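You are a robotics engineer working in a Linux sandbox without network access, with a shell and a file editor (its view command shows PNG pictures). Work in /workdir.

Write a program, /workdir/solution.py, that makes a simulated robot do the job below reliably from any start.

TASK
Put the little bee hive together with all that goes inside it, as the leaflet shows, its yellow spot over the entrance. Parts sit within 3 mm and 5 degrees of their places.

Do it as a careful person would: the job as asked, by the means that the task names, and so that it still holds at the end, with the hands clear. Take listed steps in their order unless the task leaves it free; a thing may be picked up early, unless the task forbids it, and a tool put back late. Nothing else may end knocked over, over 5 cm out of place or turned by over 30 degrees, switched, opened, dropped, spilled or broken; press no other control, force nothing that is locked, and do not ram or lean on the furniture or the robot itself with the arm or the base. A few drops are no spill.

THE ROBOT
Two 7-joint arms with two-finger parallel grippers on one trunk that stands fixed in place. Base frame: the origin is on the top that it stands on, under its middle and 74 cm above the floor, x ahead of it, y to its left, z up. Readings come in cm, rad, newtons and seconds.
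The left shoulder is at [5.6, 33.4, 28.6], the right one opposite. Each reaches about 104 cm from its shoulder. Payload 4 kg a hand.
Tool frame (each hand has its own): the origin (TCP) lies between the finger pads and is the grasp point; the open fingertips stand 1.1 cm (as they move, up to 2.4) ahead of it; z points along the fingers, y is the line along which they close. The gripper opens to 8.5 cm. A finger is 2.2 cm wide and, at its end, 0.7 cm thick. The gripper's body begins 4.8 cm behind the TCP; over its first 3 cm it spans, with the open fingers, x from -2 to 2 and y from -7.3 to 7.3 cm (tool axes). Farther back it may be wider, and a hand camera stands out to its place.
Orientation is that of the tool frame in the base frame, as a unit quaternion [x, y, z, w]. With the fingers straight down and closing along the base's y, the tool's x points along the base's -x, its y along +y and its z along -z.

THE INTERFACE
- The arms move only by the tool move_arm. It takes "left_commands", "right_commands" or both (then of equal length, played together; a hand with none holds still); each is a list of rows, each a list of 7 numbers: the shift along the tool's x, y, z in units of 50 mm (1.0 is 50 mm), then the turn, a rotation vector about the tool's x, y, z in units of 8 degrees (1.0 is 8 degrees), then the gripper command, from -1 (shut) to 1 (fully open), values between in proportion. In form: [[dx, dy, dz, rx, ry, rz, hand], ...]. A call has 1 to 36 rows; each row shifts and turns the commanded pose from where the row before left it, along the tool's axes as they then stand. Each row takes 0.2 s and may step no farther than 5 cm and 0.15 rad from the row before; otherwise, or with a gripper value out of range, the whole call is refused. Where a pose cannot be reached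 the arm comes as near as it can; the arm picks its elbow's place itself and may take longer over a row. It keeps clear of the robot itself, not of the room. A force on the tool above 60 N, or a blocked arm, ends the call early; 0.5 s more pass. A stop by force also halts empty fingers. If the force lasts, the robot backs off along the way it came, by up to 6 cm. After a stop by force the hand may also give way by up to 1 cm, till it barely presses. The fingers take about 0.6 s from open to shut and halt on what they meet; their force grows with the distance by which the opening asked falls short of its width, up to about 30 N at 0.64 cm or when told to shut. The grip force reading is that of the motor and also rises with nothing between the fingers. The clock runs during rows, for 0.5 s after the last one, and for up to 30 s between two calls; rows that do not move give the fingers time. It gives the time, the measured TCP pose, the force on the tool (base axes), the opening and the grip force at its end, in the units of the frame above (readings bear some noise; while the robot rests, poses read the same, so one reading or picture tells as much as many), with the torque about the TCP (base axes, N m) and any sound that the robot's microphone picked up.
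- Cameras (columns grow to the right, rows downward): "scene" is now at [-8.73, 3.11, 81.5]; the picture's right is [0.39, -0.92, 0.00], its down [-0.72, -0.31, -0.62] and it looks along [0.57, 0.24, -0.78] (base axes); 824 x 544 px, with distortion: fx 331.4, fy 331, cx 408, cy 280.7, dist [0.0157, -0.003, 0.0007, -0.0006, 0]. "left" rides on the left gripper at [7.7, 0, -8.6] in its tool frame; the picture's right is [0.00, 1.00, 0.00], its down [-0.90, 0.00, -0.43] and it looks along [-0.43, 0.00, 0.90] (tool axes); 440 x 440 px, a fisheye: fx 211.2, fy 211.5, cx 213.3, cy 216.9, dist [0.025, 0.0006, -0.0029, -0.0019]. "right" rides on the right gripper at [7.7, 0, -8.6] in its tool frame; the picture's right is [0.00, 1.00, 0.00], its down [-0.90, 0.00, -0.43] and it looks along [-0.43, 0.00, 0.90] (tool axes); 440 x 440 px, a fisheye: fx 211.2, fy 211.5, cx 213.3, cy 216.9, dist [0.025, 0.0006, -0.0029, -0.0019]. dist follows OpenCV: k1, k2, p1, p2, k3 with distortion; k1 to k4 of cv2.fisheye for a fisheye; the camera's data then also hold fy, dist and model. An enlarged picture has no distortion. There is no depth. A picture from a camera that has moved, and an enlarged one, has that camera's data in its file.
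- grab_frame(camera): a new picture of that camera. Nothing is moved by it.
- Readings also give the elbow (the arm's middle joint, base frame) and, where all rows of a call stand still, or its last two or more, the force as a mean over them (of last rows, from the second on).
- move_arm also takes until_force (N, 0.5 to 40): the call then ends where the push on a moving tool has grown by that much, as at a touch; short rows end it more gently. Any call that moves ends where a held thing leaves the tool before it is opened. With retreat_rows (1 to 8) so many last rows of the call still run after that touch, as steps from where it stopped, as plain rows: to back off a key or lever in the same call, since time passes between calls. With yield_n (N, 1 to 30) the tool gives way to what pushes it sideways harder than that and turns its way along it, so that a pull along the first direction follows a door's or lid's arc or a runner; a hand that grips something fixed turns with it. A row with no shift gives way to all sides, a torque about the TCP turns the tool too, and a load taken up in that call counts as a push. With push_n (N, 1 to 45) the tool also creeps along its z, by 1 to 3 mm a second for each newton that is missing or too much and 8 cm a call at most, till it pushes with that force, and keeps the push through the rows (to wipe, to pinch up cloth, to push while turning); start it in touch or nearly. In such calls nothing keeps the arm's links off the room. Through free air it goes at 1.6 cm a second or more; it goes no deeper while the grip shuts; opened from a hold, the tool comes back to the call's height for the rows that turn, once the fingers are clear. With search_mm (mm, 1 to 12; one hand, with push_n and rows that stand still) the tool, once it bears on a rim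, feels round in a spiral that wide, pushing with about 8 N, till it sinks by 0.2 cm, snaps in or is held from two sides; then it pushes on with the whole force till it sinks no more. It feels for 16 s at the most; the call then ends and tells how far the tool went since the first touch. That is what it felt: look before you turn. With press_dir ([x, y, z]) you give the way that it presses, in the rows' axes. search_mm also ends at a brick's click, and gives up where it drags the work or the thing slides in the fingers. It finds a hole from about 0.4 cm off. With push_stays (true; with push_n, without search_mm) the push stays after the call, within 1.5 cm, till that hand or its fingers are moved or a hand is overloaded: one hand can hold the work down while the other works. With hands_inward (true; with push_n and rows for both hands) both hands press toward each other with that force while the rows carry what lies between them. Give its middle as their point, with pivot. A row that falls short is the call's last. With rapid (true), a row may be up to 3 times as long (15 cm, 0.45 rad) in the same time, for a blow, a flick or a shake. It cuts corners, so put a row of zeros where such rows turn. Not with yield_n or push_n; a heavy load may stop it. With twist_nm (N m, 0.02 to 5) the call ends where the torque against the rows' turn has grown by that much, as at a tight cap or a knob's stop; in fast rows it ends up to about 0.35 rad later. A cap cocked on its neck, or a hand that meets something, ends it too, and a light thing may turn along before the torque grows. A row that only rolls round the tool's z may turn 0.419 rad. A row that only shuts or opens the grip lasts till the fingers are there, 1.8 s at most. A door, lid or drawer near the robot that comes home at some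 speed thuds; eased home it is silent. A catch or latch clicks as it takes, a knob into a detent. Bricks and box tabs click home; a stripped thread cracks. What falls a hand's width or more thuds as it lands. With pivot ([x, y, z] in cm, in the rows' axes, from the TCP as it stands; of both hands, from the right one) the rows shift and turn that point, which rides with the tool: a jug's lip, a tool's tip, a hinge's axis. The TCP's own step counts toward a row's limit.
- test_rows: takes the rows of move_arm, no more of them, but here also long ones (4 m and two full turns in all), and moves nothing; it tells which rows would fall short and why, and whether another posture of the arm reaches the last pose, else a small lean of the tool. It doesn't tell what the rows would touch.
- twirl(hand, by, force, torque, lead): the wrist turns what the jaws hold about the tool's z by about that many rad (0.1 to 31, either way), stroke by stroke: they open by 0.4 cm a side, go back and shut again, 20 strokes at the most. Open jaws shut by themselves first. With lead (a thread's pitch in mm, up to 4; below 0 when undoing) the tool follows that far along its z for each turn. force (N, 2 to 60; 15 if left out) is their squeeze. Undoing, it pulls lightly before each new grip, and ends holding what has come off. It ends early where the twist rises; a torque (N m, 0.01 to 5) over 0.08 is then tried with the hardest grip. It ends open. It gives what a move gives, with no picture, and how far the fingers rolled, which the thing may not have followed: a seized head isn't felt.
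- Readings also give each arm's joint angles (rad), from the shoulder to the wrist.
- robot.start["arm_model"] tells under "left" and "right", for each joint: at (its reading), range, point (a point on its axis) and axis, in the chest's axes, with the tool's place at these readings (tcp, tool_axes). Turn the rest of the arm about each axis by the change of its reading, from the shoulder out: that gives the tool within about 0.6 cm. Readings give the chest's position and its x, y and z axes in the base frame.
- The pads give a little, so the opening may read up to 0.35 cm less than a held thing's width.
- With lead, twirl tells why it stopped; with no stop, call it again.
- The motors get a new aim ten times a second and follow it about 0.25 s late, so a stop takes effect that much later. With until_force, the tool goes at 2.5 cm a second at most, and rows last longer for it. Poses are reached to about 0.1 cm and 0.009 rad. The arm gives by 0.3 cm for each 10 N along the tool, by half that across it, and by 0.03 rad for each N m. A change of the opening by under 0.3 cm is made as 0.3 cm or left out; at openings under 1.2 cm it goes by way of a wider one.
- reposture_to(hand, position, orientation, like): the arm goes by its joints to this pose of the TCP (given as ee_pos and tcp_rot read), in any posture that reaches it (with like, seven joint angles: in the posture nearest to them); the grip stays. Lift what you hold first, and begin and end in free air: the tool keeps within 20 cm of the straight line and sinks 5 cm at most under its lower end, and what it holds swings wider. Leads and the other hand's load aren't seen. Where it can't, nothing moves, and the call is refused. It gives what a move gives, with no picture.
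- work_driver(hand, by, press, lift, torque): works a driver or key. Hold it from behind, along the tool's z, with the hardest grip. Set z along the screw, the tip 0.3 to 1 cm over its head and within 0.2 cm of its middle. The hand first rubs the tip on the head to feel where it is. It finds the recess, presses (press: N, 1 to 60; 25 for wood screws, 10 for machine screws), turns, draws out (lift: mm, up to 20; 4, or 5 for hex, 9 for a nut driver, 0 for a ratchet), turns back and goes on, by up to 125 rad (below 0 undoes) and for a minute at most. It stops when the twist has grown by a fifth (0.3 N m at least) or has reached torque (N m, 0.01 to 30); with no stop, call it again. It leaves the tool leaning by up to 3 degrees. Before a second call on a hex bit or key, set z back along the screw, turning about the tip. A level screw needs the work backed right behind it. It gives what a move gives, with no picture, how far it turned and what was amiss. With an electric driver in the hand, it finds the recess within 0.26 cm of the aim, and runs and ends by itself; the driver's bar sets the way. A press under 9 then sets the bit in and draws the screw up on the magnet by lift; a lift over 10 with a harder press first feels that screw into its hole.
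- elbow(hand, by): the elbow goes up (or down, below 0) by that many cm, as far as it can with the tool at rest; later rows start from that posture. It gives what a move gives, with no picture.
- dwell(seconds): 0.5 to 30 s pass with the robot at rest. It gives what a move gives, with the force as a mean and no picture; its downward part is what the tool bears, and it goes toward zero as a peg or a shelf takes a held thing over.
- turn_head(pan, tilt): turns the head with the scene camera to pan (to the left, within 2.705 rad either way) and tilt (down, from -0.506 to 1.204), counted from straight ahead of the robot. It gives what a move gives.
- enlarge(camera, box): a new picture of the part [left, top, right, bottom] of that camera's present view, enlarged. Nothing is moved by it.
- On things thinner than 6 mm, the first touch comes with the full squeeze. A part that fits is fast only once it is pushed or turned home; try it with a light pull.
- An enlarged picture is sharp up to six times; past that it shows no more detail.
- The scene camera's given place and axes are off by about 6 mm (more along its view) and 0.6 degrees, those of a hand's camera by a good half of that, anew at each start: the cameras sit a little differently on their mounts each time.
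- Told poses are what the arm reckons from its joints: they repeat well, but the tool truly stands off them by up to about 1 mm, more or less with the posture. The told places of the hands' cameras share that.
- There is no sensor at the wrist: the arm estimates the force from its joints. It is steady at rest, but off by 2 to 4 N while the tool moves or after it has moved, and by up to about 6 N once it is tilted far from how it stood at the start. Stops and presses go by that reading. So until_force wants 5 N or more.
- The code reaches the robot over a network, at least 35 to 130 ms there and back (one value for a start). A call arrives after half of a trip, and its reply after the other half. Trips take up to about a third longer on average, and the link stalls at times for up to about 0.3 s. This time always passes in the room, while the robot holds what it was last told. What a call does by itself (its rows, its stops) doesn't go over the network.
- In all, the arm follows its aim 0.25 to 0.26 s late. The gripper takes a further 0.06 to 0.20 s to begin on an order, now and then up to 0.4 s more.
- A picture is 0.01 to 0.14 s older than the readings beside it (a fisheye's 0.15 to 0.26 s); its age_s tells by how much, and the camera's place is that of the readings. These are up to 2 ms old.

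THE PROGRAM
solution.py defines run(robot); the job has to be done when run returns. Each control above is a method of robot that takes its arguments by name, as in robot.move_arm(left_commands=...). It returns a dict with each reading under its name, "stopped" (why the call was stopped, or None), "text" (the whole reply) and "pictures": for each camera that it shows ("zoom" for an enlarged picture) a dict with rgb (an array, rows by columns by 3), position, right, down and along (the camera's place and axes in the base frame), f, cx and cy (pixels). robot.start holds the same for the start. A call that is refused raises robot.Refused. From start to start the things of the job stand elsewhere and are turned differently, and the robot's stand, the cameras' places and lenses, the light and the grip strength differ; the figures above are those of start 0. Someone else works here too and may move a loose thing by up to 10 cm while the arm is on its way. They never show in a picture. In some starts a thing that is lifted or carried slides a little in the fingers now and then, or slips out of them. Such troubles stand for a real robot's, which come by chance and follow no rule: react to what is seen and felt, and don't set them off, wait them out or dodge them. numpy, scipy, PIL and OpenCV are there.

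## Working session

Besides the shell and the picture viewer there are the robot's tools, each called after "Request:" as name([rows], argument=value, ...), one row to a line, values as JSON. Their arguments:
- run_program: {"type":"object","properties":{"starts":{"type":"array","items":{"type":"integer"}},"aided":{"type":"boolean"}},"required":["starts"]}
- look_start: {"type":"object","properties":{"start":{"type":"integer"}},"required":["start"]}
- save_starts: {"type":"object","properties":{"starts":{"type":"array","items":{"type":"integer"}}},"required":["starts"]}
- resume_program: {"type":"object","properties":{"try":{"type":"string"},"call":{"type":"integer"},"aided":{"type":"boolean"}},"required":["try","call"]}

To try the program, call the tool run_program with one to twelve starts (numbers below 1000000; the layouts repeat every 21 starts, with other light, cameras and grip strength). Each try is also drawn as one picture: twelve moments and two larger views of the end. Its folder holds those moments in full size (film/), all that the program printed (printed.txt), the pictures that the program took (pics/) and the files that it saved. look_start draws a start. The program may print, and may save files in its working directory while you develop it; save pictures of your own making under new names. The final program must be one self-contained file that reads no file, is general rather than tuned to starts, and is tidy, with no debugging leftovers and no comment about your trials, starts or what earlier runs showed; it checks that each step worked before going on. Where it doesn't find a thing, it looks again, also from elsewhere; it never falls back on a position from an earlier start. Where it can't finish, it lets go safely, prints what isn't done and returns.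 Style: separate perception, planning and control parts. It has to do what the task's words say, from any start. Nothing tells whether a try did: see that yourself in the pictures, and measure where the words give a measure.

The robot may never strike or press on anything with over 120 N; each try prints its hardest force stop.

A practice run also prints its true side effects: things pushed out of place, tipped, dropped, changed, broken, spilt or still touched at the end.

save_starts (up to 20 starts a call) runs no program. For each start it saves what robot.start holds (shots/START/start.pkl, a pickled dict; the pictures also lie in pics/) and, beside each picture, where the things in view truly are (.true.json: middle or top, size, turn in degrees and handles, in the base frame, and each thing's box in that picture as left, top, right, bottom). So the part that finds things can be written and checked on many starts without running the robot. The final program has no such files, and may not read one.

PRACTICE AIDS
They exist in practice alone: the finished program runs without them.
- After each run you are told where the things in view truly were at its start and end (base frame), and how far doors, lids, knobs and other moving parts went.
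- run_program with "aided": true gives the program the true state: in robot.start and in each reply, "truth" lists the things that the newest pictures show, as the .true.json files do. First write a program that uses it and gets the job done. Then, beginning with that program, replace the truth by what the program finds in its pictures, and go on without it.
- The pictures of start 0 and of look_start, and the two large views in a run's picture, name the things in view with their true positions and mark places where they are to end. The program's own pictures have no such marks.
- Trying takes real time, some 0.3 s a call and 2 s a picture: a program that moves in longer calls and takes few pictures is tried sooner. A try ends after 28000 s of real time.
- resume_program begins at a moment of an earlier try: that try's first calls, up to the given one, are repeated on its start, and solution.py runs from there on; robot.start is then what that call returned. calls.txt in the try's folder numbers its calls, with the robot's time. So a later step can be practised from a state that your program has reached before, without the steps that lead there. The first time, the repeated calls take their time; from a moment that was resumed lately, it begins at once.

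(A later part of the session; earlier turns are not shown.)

```bash
cd /workdir; ls; ls runs | tail -20; wc -l src/*; cat dev/mk.sh; cat dev/tail.py
```

```text
dev
pics
runs
shots
solution.py
src
start0
022_start14
022_start15
022_start16
022_start17
022_start18
022_start19
023_start1104
023_start1105
023_start1106
023_start1107
023_start1108
023_start1109
024_start21
024_start22
024_start23
024_start24
024_start25
024_start26
024_start27
024_start28
   247 src/a_geometry.py
   129 src/b_kit.py
    85 src/c_robot.py
    60 src/d_view.py
   636 src/e_percept.py
   431 src/f_planning.py
   120 src/g_control.py
   412 src/h_job.py
  2120 total
#!/bin/bash
cd /workdir; cat src/*.py "$@" > solution.py; python3 -m py_compile solution.py; rm -rf __pycache__


# ---- development harness
import pickle, time, traceback, zlib
np.set_printoptions(precision=2, suppress=True, linewidth=200)
NAMES = {'hive floor':'floor','entrance block':'block','hive body':'body','queen excluder':'excluder','wax frame':'frame','frame feeder':'feeder','fondant block':'fondant','crown board':'crown','feed hole cork':'cork','queen cell plug':'plug','hive roof':'roof'}
class D: armed=False; todo=0; noplan=0; log=None; t=0; truth=[]; snaps=[]; notes=[]; job=None; pics=0; depth=0
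def L(*a):
    print('%6.1f'%D.t, *a, file=D.log, flush=True)
def NOTE(*a):
    L('!!',*a); D.notes.append('%.0f '%D.t+' '.join(map(str,a))[:110])
class Proxy:
    def __init__(s,r): s._r=r; s.start=r.start; s.Refused=r.Refused
    def __getattr__(s,n):
        f=getattr(s._r,n)
        def g(**k):
            if n=='move_arm' and D.armed and not k.get('until_force'):
                key=D.job.hand+'_commands';rows=[list(x) for x in k[key]];D.armed=False
                c=int(D.rs.uniform(.05,1)*len(rows));shut=rows[0][6];op=min(1,2*(D.job.held.grip.width+1.5)/8.5-1)
                rows=rows[:c]+[x[:6]+[op] for x in rows[c:c+2]];rows=rows[:34]
                f(**{key:rows+[[0]*6+[op]]});r=f(**{key:[[0]*6+[shut]]});r['stopped']='the held thing left the tool (injected)'
                D.t=r['time_s'];NOTE('INJECT',D.job.held.thing.kind,c,'at',r[D.job.hand+'_ee_pos']);return r
            r=f(**k); D.t=r.get('time_s',D.t)
            if n in('grab_frame','enlarge'): D.pics+=1
            if 'truth' in r: D.truth=r['truth']
            if r.get('stopped'): L('   stop:',r['stopped'][:90],[r[h+'_ft_force'] for h in HANDS if h+'_commands' in k])
            for l in r.get('text','').split('\n'):
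                if 'heard' in l: NOTE(l)
            return r
        return g
def TR(thing):
    c=[t for t in D.truth if NAMES.get(t['name'])==thing.kind]
    if not c: return '-'
    t=min(c,key=lambda t:length(np.array(t['centre'])-thing.middle))
    return 'true %s y%s t%s err %s'%(t['centre'],t['yaw'],t['tilt'],thing.middle-t['centre'])
def PS(thing): return '%s %s %s'%(thing.kind,thing.middle,np.degrees(turn_of(thing.pose)).round(1))
_vi=View.__init__
def vi(s,picture,mount,solids,limbs):
    _vi(s,picture,mount,solids,limbs); r=D.job.rig
    s.meta=dict(pic={k:v for k,v in picture.items() if k!='rgb'},crc=zlib.crc32(np.ascontiguousarray(picture['rgb']).tobytes()),cam=[c for c,m in D.job.scene.mounts.items() if m is mount][0],limbs=limbs,tools={h:r.tool(h) for h in HANDS},widths={h:r.width(h) for h in HANDS})
View.__init__=vi
def wrap_scene(name):
    f=getattr(Scene,name)
    def g(s,views,*a):
        thing=a[0] if a and isinstance(a[0],Thing) else None
        snap=dict(name=name,t=D.t,views=[v.meta for v in views],mounts={c:m.error.copy() for c,m in s.mounts.items()},settled=[t.settled for t in s.things],things=[(t.kind,t.pose.copy()) for t in s.things],hive=[s.things.index(t) for t in s.hive],thing=s.things.index(thing) if thing else None,args=a[1:] if thing else a,truth=D.truth)
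        before=[t.pose.copy() for t in s.things];t0=time.process_time()
        r=f(s,views,*a); dt=time.process_time()-t0
        snap['after']=[(t.kind,t.pose.copy()) for t in s.things];snap['result']=r;D.snaps.append(snap);n=len(D.snaps)-1
        if thing:
            b=before[s.things.index(thing)]
            L('  #%d'%n,name,r,PS(thing),'moved',thing.middle-transform(b,thing.shape.middle),'ev %.2f'%evidence(views,thing,s.things),[round(evidence([v],thing,s.things),2) for v in views],'hive %.2f'%s.hive_evidence(views) if name=='measure' else '',TR(thing),'cpu %.1f'%dt)
        elif name=='trace_hive': NOTE('#%d trace_hive'%n,r,s.hive[0].middle-transform(before[s.things.index(s.hive[0])],s.hive[0].shape.middle))
        elif name=='refresh': L('  #%d refresh'%n,'cpu %.1f'%dt,np.array([evidence(views,t,s.things,9) for t in s.things]))
        else: L('  #%d'%n,name,len(s.things),'cpu %.1f'%dt)
        return r
    setattr(Scene,name,g)
for n in('discover','confirm','recover','trace_hive','refresh','measure'): wrap_scene(n)
def wrap(cls,name,pre=None,post=None):
    f=getattr(cls,name)
    def g(s,*a,**k):
        if pre: pre(s,*a,**k)
        try: r=f(s,*a,**k)
        except (Setback,Impasse) as e:
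            if not hasattr(e,'seen'): e.seen=1; NOTE(type(e).__name__,name,e)
            raise
        if post: post(s,r,*a,**k)
        return r
    setattr(cls,name,g)
def MS(plan,h=0):
    sh,ti,tu=miss_of(plan.thing,plan.seat(h)); return '%s tilt %.1f turn %.1f'%(sh,np.degrees(ti),np.degrees(tu))
def TRM(plan):
    g=lambda th:min([t for t in D.truth if NAMES.get(t['name'])==th.kind] or [dict(centre=[np.nan]*3)],key=lambda t:length(np.array(t['centre'])-th.middle))['centre']
    return np.array(g(plan.thing))-g(plan.base)-(transform(plan.seat(),plan.thing.shape.middle)-plan.base.middle)
wrap(Job,'__init__',pre=lambda s,r:setattr(D,'job',s))
wrap(Job,'survey',post=lambda s,r:[L(' ',PS(t),TR(t)) for t in s.scene.things])
wrap(Job,'build_in',pre=lambda s,st:(L('=====',st.kind),SAVE()))
LR=lambda t:np.degrees(lean_and_roll(t))[[0,1,3]].round()
wrap(Planner,'plan',post=lambda s,p,*a:NOTE('no plan') if not p else L(' plan',p.hand,LR(p.grasp),LR(p.tool()),'w',p.grip.width,'open',p.opening,*(('TAKER',p.tool()[:3,3],LR(p.seat()@p.taker.grip.tool),LR(p.taker.tool())) if p.taker else ())))
wrap(Job,'grasp',post=lambda s,r,p:L(' grasped',s.rig.width(s.hand),s.rig.reading[s.hand+'_grasp_force'],'F',s.rig.force(s.hand)))
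wrap(Job,'feel_towards',post=lambda s,r,g,*a:L('   feel',r,s.rig.tool(s.hand)[:3,3]-g[:3,3],'F',s.rig.force(s.hand)))
wrap(Rig,'settle',post=lambda s,r,h,g,*a:L('   settle',s.tool(h)[:3,3]-g[:3,3],'%.3f'%angle_between(s.tool(h),g)))
def offs(s,r,w,sp,hand=None,**k):
    h=hand or s.hand;o=s.rig.offset(h,w[-1])
    if o>.6: NOTE('SHORT go',h,s.rig.tool(h)[:3,3]-w[-1][:3,3],'%.2f'%o)
wrap(Job,'go',post=offs)
wrap(Job,'measure',post=lambda s,r,p,*a:None if a else L('   held miss',MS(p),'true',TRM(p)))
wrap(Job,'align',post=lambda s,r,p:L(' align',r))
wrap(Job,'slide',post=lambda s,r,p,h:L(' slide',r))
wrap(Planner,'shove',post=lambda s,r,t:NOTE('shove',t.kind,r and (r[0],r[1][1][:3,3],r[1][2][:3,3])))
wrap(Job,'centre',post=lambda s,r,p,h:L(' centre',r))
wrap(Job,'lower',post=lambda s,r,p,*a:L(' lower',r) if r else NOTE('lower failed',p.thing.kind,MS(p)))
wrap(Job,'insert',post=lambda s,r,p:L(' inspect',MS(p),'true',TRM(p)) if seated(p.thing,p.seat()) else NOTE('unseated',p.thing.kind,MS(p)))
wrap(Rig,'park',pre=lambda s,h:D.t>25 and NOTE('park',h,s.reading[h+'_joint angles']))
wrap(Job,'hand_over',post=lambda s,r,*a:NOTE('handed over',r.thing.kind))
wrap(Job,'search',post=lambda s,r,t,*a:NOTE('found',PS(t),TR(t)[-22:]))
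for n in('put_down','back_off','search','carry','let_go','hand_over','pick'): wrap(Job,n,pre=lambda s,*a,n=n:L(' >',n))
def SAVE(): pickle.dump(D.snaps,open('snaps.pkl','wb'))
import os,re
START=int(re.findall(r'start(\d+)',os.getcwd())[-1]) if 'start' in os.getcwd() else 0
D.rs=np.random.default_rng(START)
if 1000<=START<9000:
    ATTEMPTS=12
    _carry,_build,_plan=Job.carry,Job.build_in,Planner.plan
    def carry(s,goal):
        D.armed=D.todo>0;D.todo-=1
        try: _carry(s,goal)
        finally: D.armed=False
    def plan(s,*a):
        p=_plan(s,*a);D.noplan+=not p
        if D.noplan>3: raise Impasse('no plan twice')
        return p
    def build(s,st):
        D.todo=int(D.rs.uniform()<TORTURE.get(st.kind,0));D.noplan=0;n=len(s.scene.hive);th=s.planner.next_part(st)
        try: _build(s,st)
        except Impasse:
            NOTE('SKIP',st.kind)
            if st.kind in('body','feeder','crown') or s.held or gap(solids_of([th]),solids_of(s.scene.hive),1)<.3 and th.middle[2]>8: raise
            globals()['STEPS']=tuple(x for x in STEPS if x is not st)
            if st.kind=='frame': th.kind='wasted';GRIPPED_SHAPES['wasted']=SHAPES['wasted']=SHAPES['frame']
    Job.carry,Job.build_in,Planner.plan=carry,build,plan
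    TORTURE=dict(block=1,body=.5,excluder=.5,frame=.4,feeder=1,fondant=1,crown=1,cork=1,plug=1,roof=1)
_run=run
def run(robot):
    D.log=open('log.txt','w'); 
    try: _run(Proxy(robot))
    except Exception: L(traceback.format_exc()); print(traceback.format_exc()[-700:])
    SAVE(); print('t %.0f pics %d cpu %.0f'%(D.t,D.pics,time.process_time())); print('\n'.join([n for n in D.notes if not re.search('heard|slipped out|SHORT',n)][:(40 if START>=1000 else 12)]))
```

```bash
cd /workdir; ls runs/024_start21; cat runs/024_start21/log.txt | cut -c1-220 | tail -80
```

```text
calls.txt
film
film.png
log.txt
pics
printed.txt
snaps.pkl
solution.py
  42.9   excluder [71.57 -5.97  6.95] [  -0.     0.  -179.8] true [71.5, -6.0, 7.0] y90.0 t0 err [ 0.07  0.03 -0.05]
  42.9   crown [71.99 45.04  2.75] [ 0.  -0.   0.1] true [72.0, 45.0, 2.8] y90.0 t0 err [-0.01  0.04 -0.05]
  42.9   block [74.55  8.52  1.6 ] [   0.     0.  -179.8] true [74.5, 8.5, 1.6] y90.0 t0 err [ 0.05  0.02 -0.  ]
  42.9   plug [74.52 17.05  3.  ] [-0.  0.  0.] true [74.5, 17.0, 3.0] y90.0 t0 err [0.02 0.05 0.  ]
  42.9   cork [74.52 22.23  1.95] [-0. -0. -0.] true [74.5, 22.2, 2.0] y90.0 t0 err [ 0.02  0.03 -0.05]
  42.9 ===== block
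  42.9  plan left [-15.  -0. -90.] [-15.  -0. -90.] w 1.2 open 3.2
  42.9  > pick
  82.8   #3 refresh cpu 1.7 [0.84 0.87 0.81 0.89 0.73 0.77 0.89 0.84 0.84 0.84 0.84 0.79 0.91 0.9  0.78 0.85]
  82.8   #4 confirm True block [68.19 14.56  1.6 ] [   0.     0.  -177.8] moved [0. 0. 0.] ev 0.89 [0.0, 0.89]  true [68.2, 14.6, 1.6] y92.0 t0 err [-0.01 -0.04  0.  ] cpu 0.5
  82.8 !! no plan
  82.8 !! shove block ('left', array([68.7 , 19.59,  3.81]), array([68.7 , 14.99,  3.81]))
 102.3    feel True [ 0.06 -0.05 -0.05] F [0.  1.5 0.6]
 105.7    feel True [-0.02  0.05  0.02] F [ 0.5 -0.4  0.6]
 108.0  > search
 119.2   #5 recover True block [68.18 10.41  1.6 ] [   0.    -0.  -179.8] moved [-0.02 -4.15 -0.  ] ev 0.86 [0.93, 0.95, 0.83, 0.75]  true [68.2, 10.5, 1.6] y90.0 t0 err [-0.02 -0.09  0.  ] cpu 21.6
 119.2 !! found block [68.18 10.41  1.6 ] [   0.    -0.  -179.8] rr [-0.02 -0.09  0.  ]
 119.2 !! no plan
 119.2 !! shove block ('left', array([68.69, 15.42,  3.81]), array([68.69, 10.82,  3.81]))
 151.3    feel True [-0.01 -0.01 -0.03] F [0.5 1.7 0.3]
 154.7    feel True [ 0.08 -0.01  0.  ] F [-1.4  1.1  1.1]
 157.1  > search
 174.4   #6 recover True block [68.26  6.22  1.6 ] [-0.  -0.   0.7] moved [ 0.08 -4.19  0.  ] ev 0.85 [0.96, 0.88, 0.81, 0.75]  true [68.3, 6.3, 1.6] y91.0 t0 err [-0.04 -0.08  0.  ] cpu 21.9
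 174.4 !! found block [68.26  6.22  1.6 ] [-0.  -0.   0.7] rr [-0.04 -0.08  0.  ]
 174.4 !! no plan
 174.4 !! shove block None
 174.4  > search
 213.7   #7 recover True block [68.25  6.21  1.6 ] [-0. -0.  1.] moved [-0.01 -0.    0.  ] ev 0.84 [0.77, 0.9, 0.83, 0.87]  true [68.3, 6.3, 1.6] y91.0 t0 err [-0.05 -0.09  0.  ] cpu 22.6
 213.7 !! found block [68.25  6.21  1.6 ] [-0. -0.  1.] rr [-0.05 -0.09  0.  ]
 213.7 !! no plan
 213.7 !! shove block None
 213.7  > search
 248.4   #8 recover True block [68.24  6.21  1.6 ] [-0.  -0.   0.7] moved [-0.02 -0.01  0.  ] ev 0.82 [0.95, 0.93, 0.78, 0.65]  true [68.3, 6.3, 1.6] y91.0 t0 err [-0.06 -0.09  0.  ] cpu 22.6
 248.4 !! found block [68.24  6.21  1.6 ] [-0.  -0.   0.7] rr [-0.06 -0.09  0.  ]
 248.4 !! no plan
 248.4 !! shove block None
 248.4  > search
 290.7   #9 recover True block [68.25  6.25  1.6 ] [-0.   0.   0.8] moved [0.02 0.04 0.  ] ev 0.88 [0.94, 0.9, 0.82, 0.87]  true [68.3, 6.3, 1.6] y91.0 t0 err [-0.05 -0.05  0.  ] cpu 23.1
 290.7 !! found block [68.25  6.25  1.6 ] [-0.   0.   0.8] rr [-0.05 -0.05  0.  ]
 290.7 !! no plan
 290.7 !! shove block None
 290.7  > search
 331.6   #10 recover True block [68.26  6.21  1.6 ] [-0. -0.  1.] moved [ 0.01 -0.03  0.  ] ev 0.85 [0.78, 0.91, 0.83, 0.88]  true [68.3, 6.3, 1.6] y91.0 t0 err [-0.04 -0.09  0.  ] cpu 22.1
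 331.6 !! found block [68.26  6.21  1.6 ] [-0. -0.  1.] rr [-0.04 -0.09  0.  ]
 331.6 !! no plan
 331.6 !! shove block None
 331.6  > search
 365.9   #11 recover True block [68.24  6.21  1.6 ] [   0.    -0.  -179.2] moved [-0.02 -0.    0.  ] ev 0.82 [0.92, 0.9, 0.78, 0.71]  true [68.3, 6.3, 1.6] y91.0 t0 err [-0.06 -0.09  0.  ] cpu 21.3
 365.9 !! found block [68.24  6.21  1.6 ] [   0.    -0.  -179.2] rr [-0.06 -0.09  0.  ]
 365.9 !! no plan
 365.9 !! shove block None
 365.9  > search
 406.6   #12 recover True block [68.24  6.24  1.6 ] [-0.   0.   0.8] moved [-0.    0.03 -0.  ] ev 0.86 [0.93, 0.9, 0.82, 0.79]  true [68.3, 6.3, 1.6] y91.0 t0 err [-0.06 -0.06 -0.  ] cpu 22.9
 406.6 !! found block [68.24  6.24  1.6 ] [-0.   0.   0.8] rr [-0.06 -0.06 -0.  ]
 406.6 !! no plan
 406.6 !! shove block None
 406.6  > search
 447.2   #13 recover True block [68.25  6.23  1.6 ] [-0.  -0.   1.1] moved [ 0.   -0.01  0.  ] ev 0.85 [0.8, 0.9, 0.84, 0.89]  true [68.3, 6.3, 1.6] y91.0 t0 err [-0.05 -0.07  0.  ] cpu 21.5
 447.2 !! found block [68.25  6.23  1.6 ] [-0.  -0.   1.1] rr [-0.05 -0.07  0.  ]
 447.2 !! no plan
 447.2 !! shove block None
 447.2  > search
 480.6   #14 recover True block [68.25  6.23  1.6 ] [-0.  -0.   0.8] moved [0. 0. 0.] ev 0.85 [0.95, 0.9, 0.82, 0.78]  true [68.3, 6.3, 1.6] y91.0 t0 err [-0.05 -0.07  0.  ] cpu 21.6
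 480.6 !! found block [68.25  6.23  1.6 ] [-0.  -0.   0.8] rr [-0.05 -0.07  0.  ]
 480.6 !! no plan
 480.6 !! shove block None
 480.6  > search
 521.7   #15 recover True block [68.25  6.25  1.6 ] [-0.   0.   0.8] moved [0.   0.02 0.  ] ev 0.87 [0.93, 0.91, 0.82, 0.84]  true [68.3, 6.3, 1.6] y91.0 t0 err [-0.05 -0.05  0.  ] cpu 22.0
 521.7 !! found block [68.25  6.25  1.6 ] [-0.   0.   0.8] rr [-0.05 -0.05  0.  ]
 521.7 !! no plan
 521.7 !! shove block None
 521.7  > search
 561.3   #16 recover True block [68.24  6.22  1.6 ] [ 0.  -0.   1.1] moved [-0.   -0.03 -0.  ] ev 0.84 [0.79, 0.91, 0.82, 0.87]  true [68.3, 6.3, 1.6] y91.0 t0 err [-0.06 -0.08 -0.  ] cpu 22.5
 561.3 !! found block [68.24  6.22  1.6 ] [ 0.  -0.   1.1] rr [-0.06 -0.08 -0.  ]
 561.3 !! no plan
 561.3 !! shove block None
 561.3  > search
 595.8   #17 recover True block [68.24  6.23  1.6 ] [-0.  -0.   0.9] moved [-0.01  0.01  0.  ] ev 0.83 [0.92, 0.91, 0.81, 0.68]  true [68.3, 6.3, 1.6] y91.0 t0 err [-0.06 -0.07  0.  ] cpu 23.3
 595.8 !! found block [68.24  6.23  1.6 ] [-0.  -0.   0.9] rr [-0.06 -0.07  0.  ]
 595.8 !! Impasse build_in the block could not be brought to its seat
```

```bash
cd /workdir; cat src/b_kit.py src/c_robot.py
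```

```text
# ======================================================================== the kit
# Each part has its origin under its middle; x points to the hive's front, z up.

SIDES = (-1, 1)
FRAME_SLOTS = (1.3, -1.4, -4.1, -6.8)
GROOVE, FEEDER_SLOT, ENTRANCE = 3.1, 6.0, -4.45
SMALL_HOLE, BIG_HOLE = -2.75, 5.0
BOARD_HEIGHT = 0.9
FIXTURES, ROUND = ("board", "rack"), ("cork", "plug")


def rack_solids():
    """The blocks that keep the frames upright and the plug's socket, in the board's frame."""
    cuts = [-41, *(edge for y in (-39, -34, -29, -24) for edge in span(0.8, y)), -19.3, -18.7, -17]
    outer, inner = (circle(radius, (11.5, 4), 8) for radius in (1.1, 0.8))
    return [*(box(span(0.4, x), ys, (BOARD_HEIGHT, 3.3), "wood") for x in (5.5, 11.5) for ys in zip(cuts[::2], cuts[1::2])),
            *(prism(2, (BOARD_HEIGHT, 3.55), [outer[k - 1], outer[k], inner[k], inner[k - 1]], "wood") for k in range(8))]


def floor_solids():
    middle, rim = -1.25, (1.2, 2.6)
    cleat = np.array([(0.08, 1.2), (0.08, 2.8), (0.52, 3.53), (1.02, 3.53), (1.02, 1.2)])
    solids = [box(span(8.75), span(10.6), (0, 1.2), "cream"),
              box(span(0.6, middle - 5.8), span(9.5), rim, "cream"),
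              box(span(0.6, middle + 5.8), (-9.5, ENTRANCE - 3.1), rim, "cream"),
              box(span(0.6, middle + 5.8), (ENTRANCE + 3.1, 9.5), rim, "cream"),
              prism(1, span(5), cleat * (-1, 1) + (middle - 6.4, 0), "cream"),
              prism(1, (2, 7), cleat + (middle + 6.4, 0), "cream")]
    for side in SIDES:
        solids += [box(span(5.2, middle), span(0.6, side * 8.9), rim, "cream"),
                   prism(0, span(3, middle), (cleat + (9.5, 0)) * (side, 1), "cream")]
    return solids


def block_solids():
    return [box(span(0.6), span(3), (0.77, 1.4), "red"),
            *(box(span(0.6), (side * 0.9, side * 3), (0, 0.77), "red") for side in SIDES)]


def body_solids():
    cuts = [-9.5, *(edge for y in sorted((*FRAME_SLOTS, FEEDER_SLOT)) for edge in span(0.79, y)), 9.5]
    rail = np.array([(0.25, 0), (0.25, 9.85), (0.4, 10), (0.57, 10), (0.57, 0)])
    solids = [prism(0, (6.3, 6.41), circle(1.7, (ENTRANCE, 4.5)), "yellow")]
    for side in SIDES:
        lining = span(0.3, side * 5.5)
        solids += [box(span(5.2), span(0.6, side * 8.9), (0, 10), "blue"),
                   box(span(0.3, side * 6.1), span(9.5), (0, 10), "blue"),
                   box(lining, span(9.5), (0, 9.35), "wood")]
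        solids += [prism(0, lining, [(a, 9.35), (a, 9.8), (a + 0.2 * (a > -9), 10),
                                     (b - 0.2 * (b < 9), 10), (b, 9.8), (b, 9.35)], "wood")
                   for a, b in zip(cuts[::2], cuts[1::2])]
        solids += [prism(0, span(0.2, side * 5), rail * (way, 1) + (GROOVE, 0), "wood") for way in SIDES]
    return solids


def excluder_solids():
    return [box(span(5.1), span(0.2), (10.6, 12.1), "green"),
            box(span(4.2), span(0.2), (0, 1.6), "green"),
            box(span(4.2), span(0.19), (1.6, 10.6), "grid"),
            *(box(span(0.45, side * 4.65), span(0.2), (0, 10.6), "green") for side in SIDES)]


def frame_solids():
    return [box(span(5.7), span(0.7), (8.6, 10.1), "wood"),
            box(span(4.23), span(0.69), (0, 0.6), "wood"),
            box(span(4.23), span(0.15), (0.6, 8.6), "wax"),
            *(box((side * 4.23, side * 4.76), span(0.69), (0, 8.6), "wood") for side in SIDES)]


def feeder_solids():
    solids = [box(span(5), span(2.1), (0, 0.35), "orange")]
    for side in SIDES:
        solids += [box(span(5), span(0.15, side * 1.95), (0.35, 7.5), "orange"),
                   box(span(0.15, side * 4.85), span(1.8), (0.35, 7.5), "orange"),
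                   box(span(0.35, side * 5.35), span(0.7), (6, 7.5), "orange")]
    return solids


def crown_solids():
    solids = [box(span(5.8), span(8.9), (1.2, 1.77), "wood"),
              prism(2, (1.7, 1.78), circle(0.68, (0, SMALL_HOLE)), "hole"),
              prism(2, (1.7, 1.78), circle(1.17, (0, BIG_HOLE)), "hole")]
    for side in SIDES:
        solids += [box(span(0.3, side * 6.1), span(9.5), (0, 3.7), "wood"),
                   box(span(5.8), span(0.3, side * 9.2), (0, 3.7), "wood")]
    return solids


def cork_solids():
    return [prism(2, (0, 0.7), circle(1.13), "wood"), prism(2, (0.7, 2.1), circle(1.6), "wood")]


def plug_solids():
    cell = [(*corner, z) for radius, z in ((0.2, 0), (0.45, 0.6), (0.45, 1.75)) for corner in circle(radius, corners=16)]
    return [(np.array(cell), "cell"),
            prism(2, (1.75, 2.5), circle(0.6), "yellow"), prism(2, (2.5, 3.8), circle(1.1), "yellow")]


def roof_solids():
    solids = [box(span(7.19), span(10.28), (4.57, 5.17), "tin"), box(span(0.88), span(5.9), (5.17, 7.2), "cream"),
              box(span(6.6), span(9.7), (4.5, 4.57), "cream")]
    for side in SIDES:
        solids += [box((side * 6.6, side * 7.19), span(10.28), (0, 4.57), "cream"),
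                   box(span(6.6), (side * 9.7, side * 10.28), (0, 4.57), "cream")]
    return solids


SHAPES = {
    "board": Shape([box(span(16), span(43), (0, BOARD_HEIGHT), "slate")]),
    "rack": Shape(rack_solids()),
    "floor": Shape(floor_solids()),
    "block": Shape(block_solids()),
    "body": Shape(body_solids()),
    "excluder": Shape(excluder_solids()),
    "frame": Shape(frame_solids()),
    "feeder": Shape(feeder_solids()),
    "fondant": Shape([rounded_box(4.45, 1.6, 6.8, 0.3, "white")]),
    "crown": Shape(crown_solids()),
    "cork": Shape(cork_solids()),
    "plug": Shape(plug_solids()),
    "roof": Shape(roof_solids()),
}
GRIPPED_SHAPES = {**SHAPES, "fondant": Shape([rounded_box(4.45, 1.53, 6.8, 0.3, "white")])}

# The table, and the room on the robot's side of the board in which the leaflet stands; in the board's frame.
KEEP_OUT = Shape([box((-45, 18), span(70), (-3, 0), "table"),
                  prism(1, (-24, 45), [(-15.5, 0), (-32, 27.5), (-45, 27.5), (-45, 0)], "leaflet")])


# ======================================================================== the robot's build

HANDS = {"left": 1, "right": -1}
UPPER_ARM, FOREARM, WRIST_TO_TCP, ARM_RADIUS = 42.1, 31.4, 31.0, 5.5
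FULL_OPENING = 8.5
FACING = pose(turn=np.diag([1.0, -1.0, -1.0]))  # fingers down, the hand's camera on the far side
CAMERA_POD = Shape([box((3, 10.3), span(2.6), (-13.5, -8.0), "robot")])


def other_hand(hand):
    return "right" if hand == "left" else "left"


def shoulder(hand):
    return np.array([6.0, 33.2 * HANDS[hand], 28.6])


def parked(hand):
    """A pose high up at the side, where the arm is free to swing."""
    return pose((52, 42 * HANDS[hand], 34), -0.26 * Y) @ FACING


def fingertip(opening):
    """How far the fingertips stand ahead of the TCP."""
    return np.sqrt(5.67 ** 2 - (opening / 2 - 0.55) ** 2) - 3.2


@lru_cache(maxsize=None)
def gripper(opening):
    half, tip = opening / 2, fingertip(opening)
    links = np.array([(half + 0.1, tip - 3.5), (half + 2.5, tip - 3.5), (max(half + 3.2, 6.8), -6.0),
                      (6.8, -9.5), (0, -9.5), (max(half - 2.2, 0), -4.6)])
    solids = [box(span(2.6), span(4.3), (-9, -4.8), "robot"),
              box((-5.4, -3), span(1.7), (-12.3, -8.4), "robot"),
              prism(2, (-WRIST_TO_TCP, -8.3), circle(4.6, corners=12), "robot"),
              prism(2, span(6, -WRIST_TO_TCP), circle(6.5, corners=12), "robot")]
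    for side in SIDES:
        solids += [box(span(1.1), span(0.35, side * (half + 0.35)), (tip - 3.75, tip), "robot"),
                   box(span(0.75), span(0.71, side * (half + 0.71)), (tip - 3.75, tip - 0.65), "robot"),
                   prism(0, span(2), links * (side, 1), "robot")]
    return Shape(solids)


def hand_solids(tool, opening, with_pod=True):
    return [(gripper(round(float(opening), 1)), tool)] + [(CAMERA_POD, tool)] * with_pod


def wrist_of(tool):
    return transform(tool, -WRIST_TO_TCP * Z)


def lean_and_roll(tool):
    """Splits an orientation into a lean of the fingers from straight down and a roll from FACING."""
    axis = np.cross(-Z, tool[:3, 2])
    lean = unit(axis) * np.arctan2(length(axis), -tool[2, 2])
    upright = pose(turn=-lean) @ tool
    return np.append(lean, np.arctan2(upright[1, 0], upright[0, 0]))


def tool_pose(position, angles):
    """The inverse of lean_and_roll."""
    return pose(position, angles[:3]) @ pose(turn=Z * angles[3]) @ FACING


def between(start, end, share):
    """A pose on the way from one to another; the wrist never rolls through its stop."""
    mix = lambda one, other: one + (other - one) * share
    return tool_pose(mix(start[:3, 3], end[:3, 3]), mix(lean_and_roll(start), lean_and_roll(end)))


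def within_reach(hand, tool):
    """Whether the arm gets to a pose with its elbow high and ahead, and its wrist's joints well within range."""
    line = wrist_of(tool) - shoulder(hand)
    distance, way = length(line), unit(line)
    if not 28 < distance < UPPER_ARM + FOREARM - 1.5:
        return False
    along = (UPPER_ARM ** 2 - FOREARM ** 2 + distance ** 2) / (2 * distance)
    upper_arm = way * along + unit(Z - way * way[2]) * np.sqrt(UPPER_ARM ** 2 - along ** 2)
    forearm = unit(line - upper_arm)
    x, y, z = forearm @ tool[:3, :3]
    downward = unit(tool[:3, 2] - forearm * z) @ unit(forearm * forearm[2] - Z)
    return upper_arm[:2] @ unit(line[:2]) > 3 and -0.39 < z < 0.95 and downward > -0.6 \
        and max(abs(np.arctan2(y, x)), abs(lean_and_roll(tool)[3])) < 2.7
```

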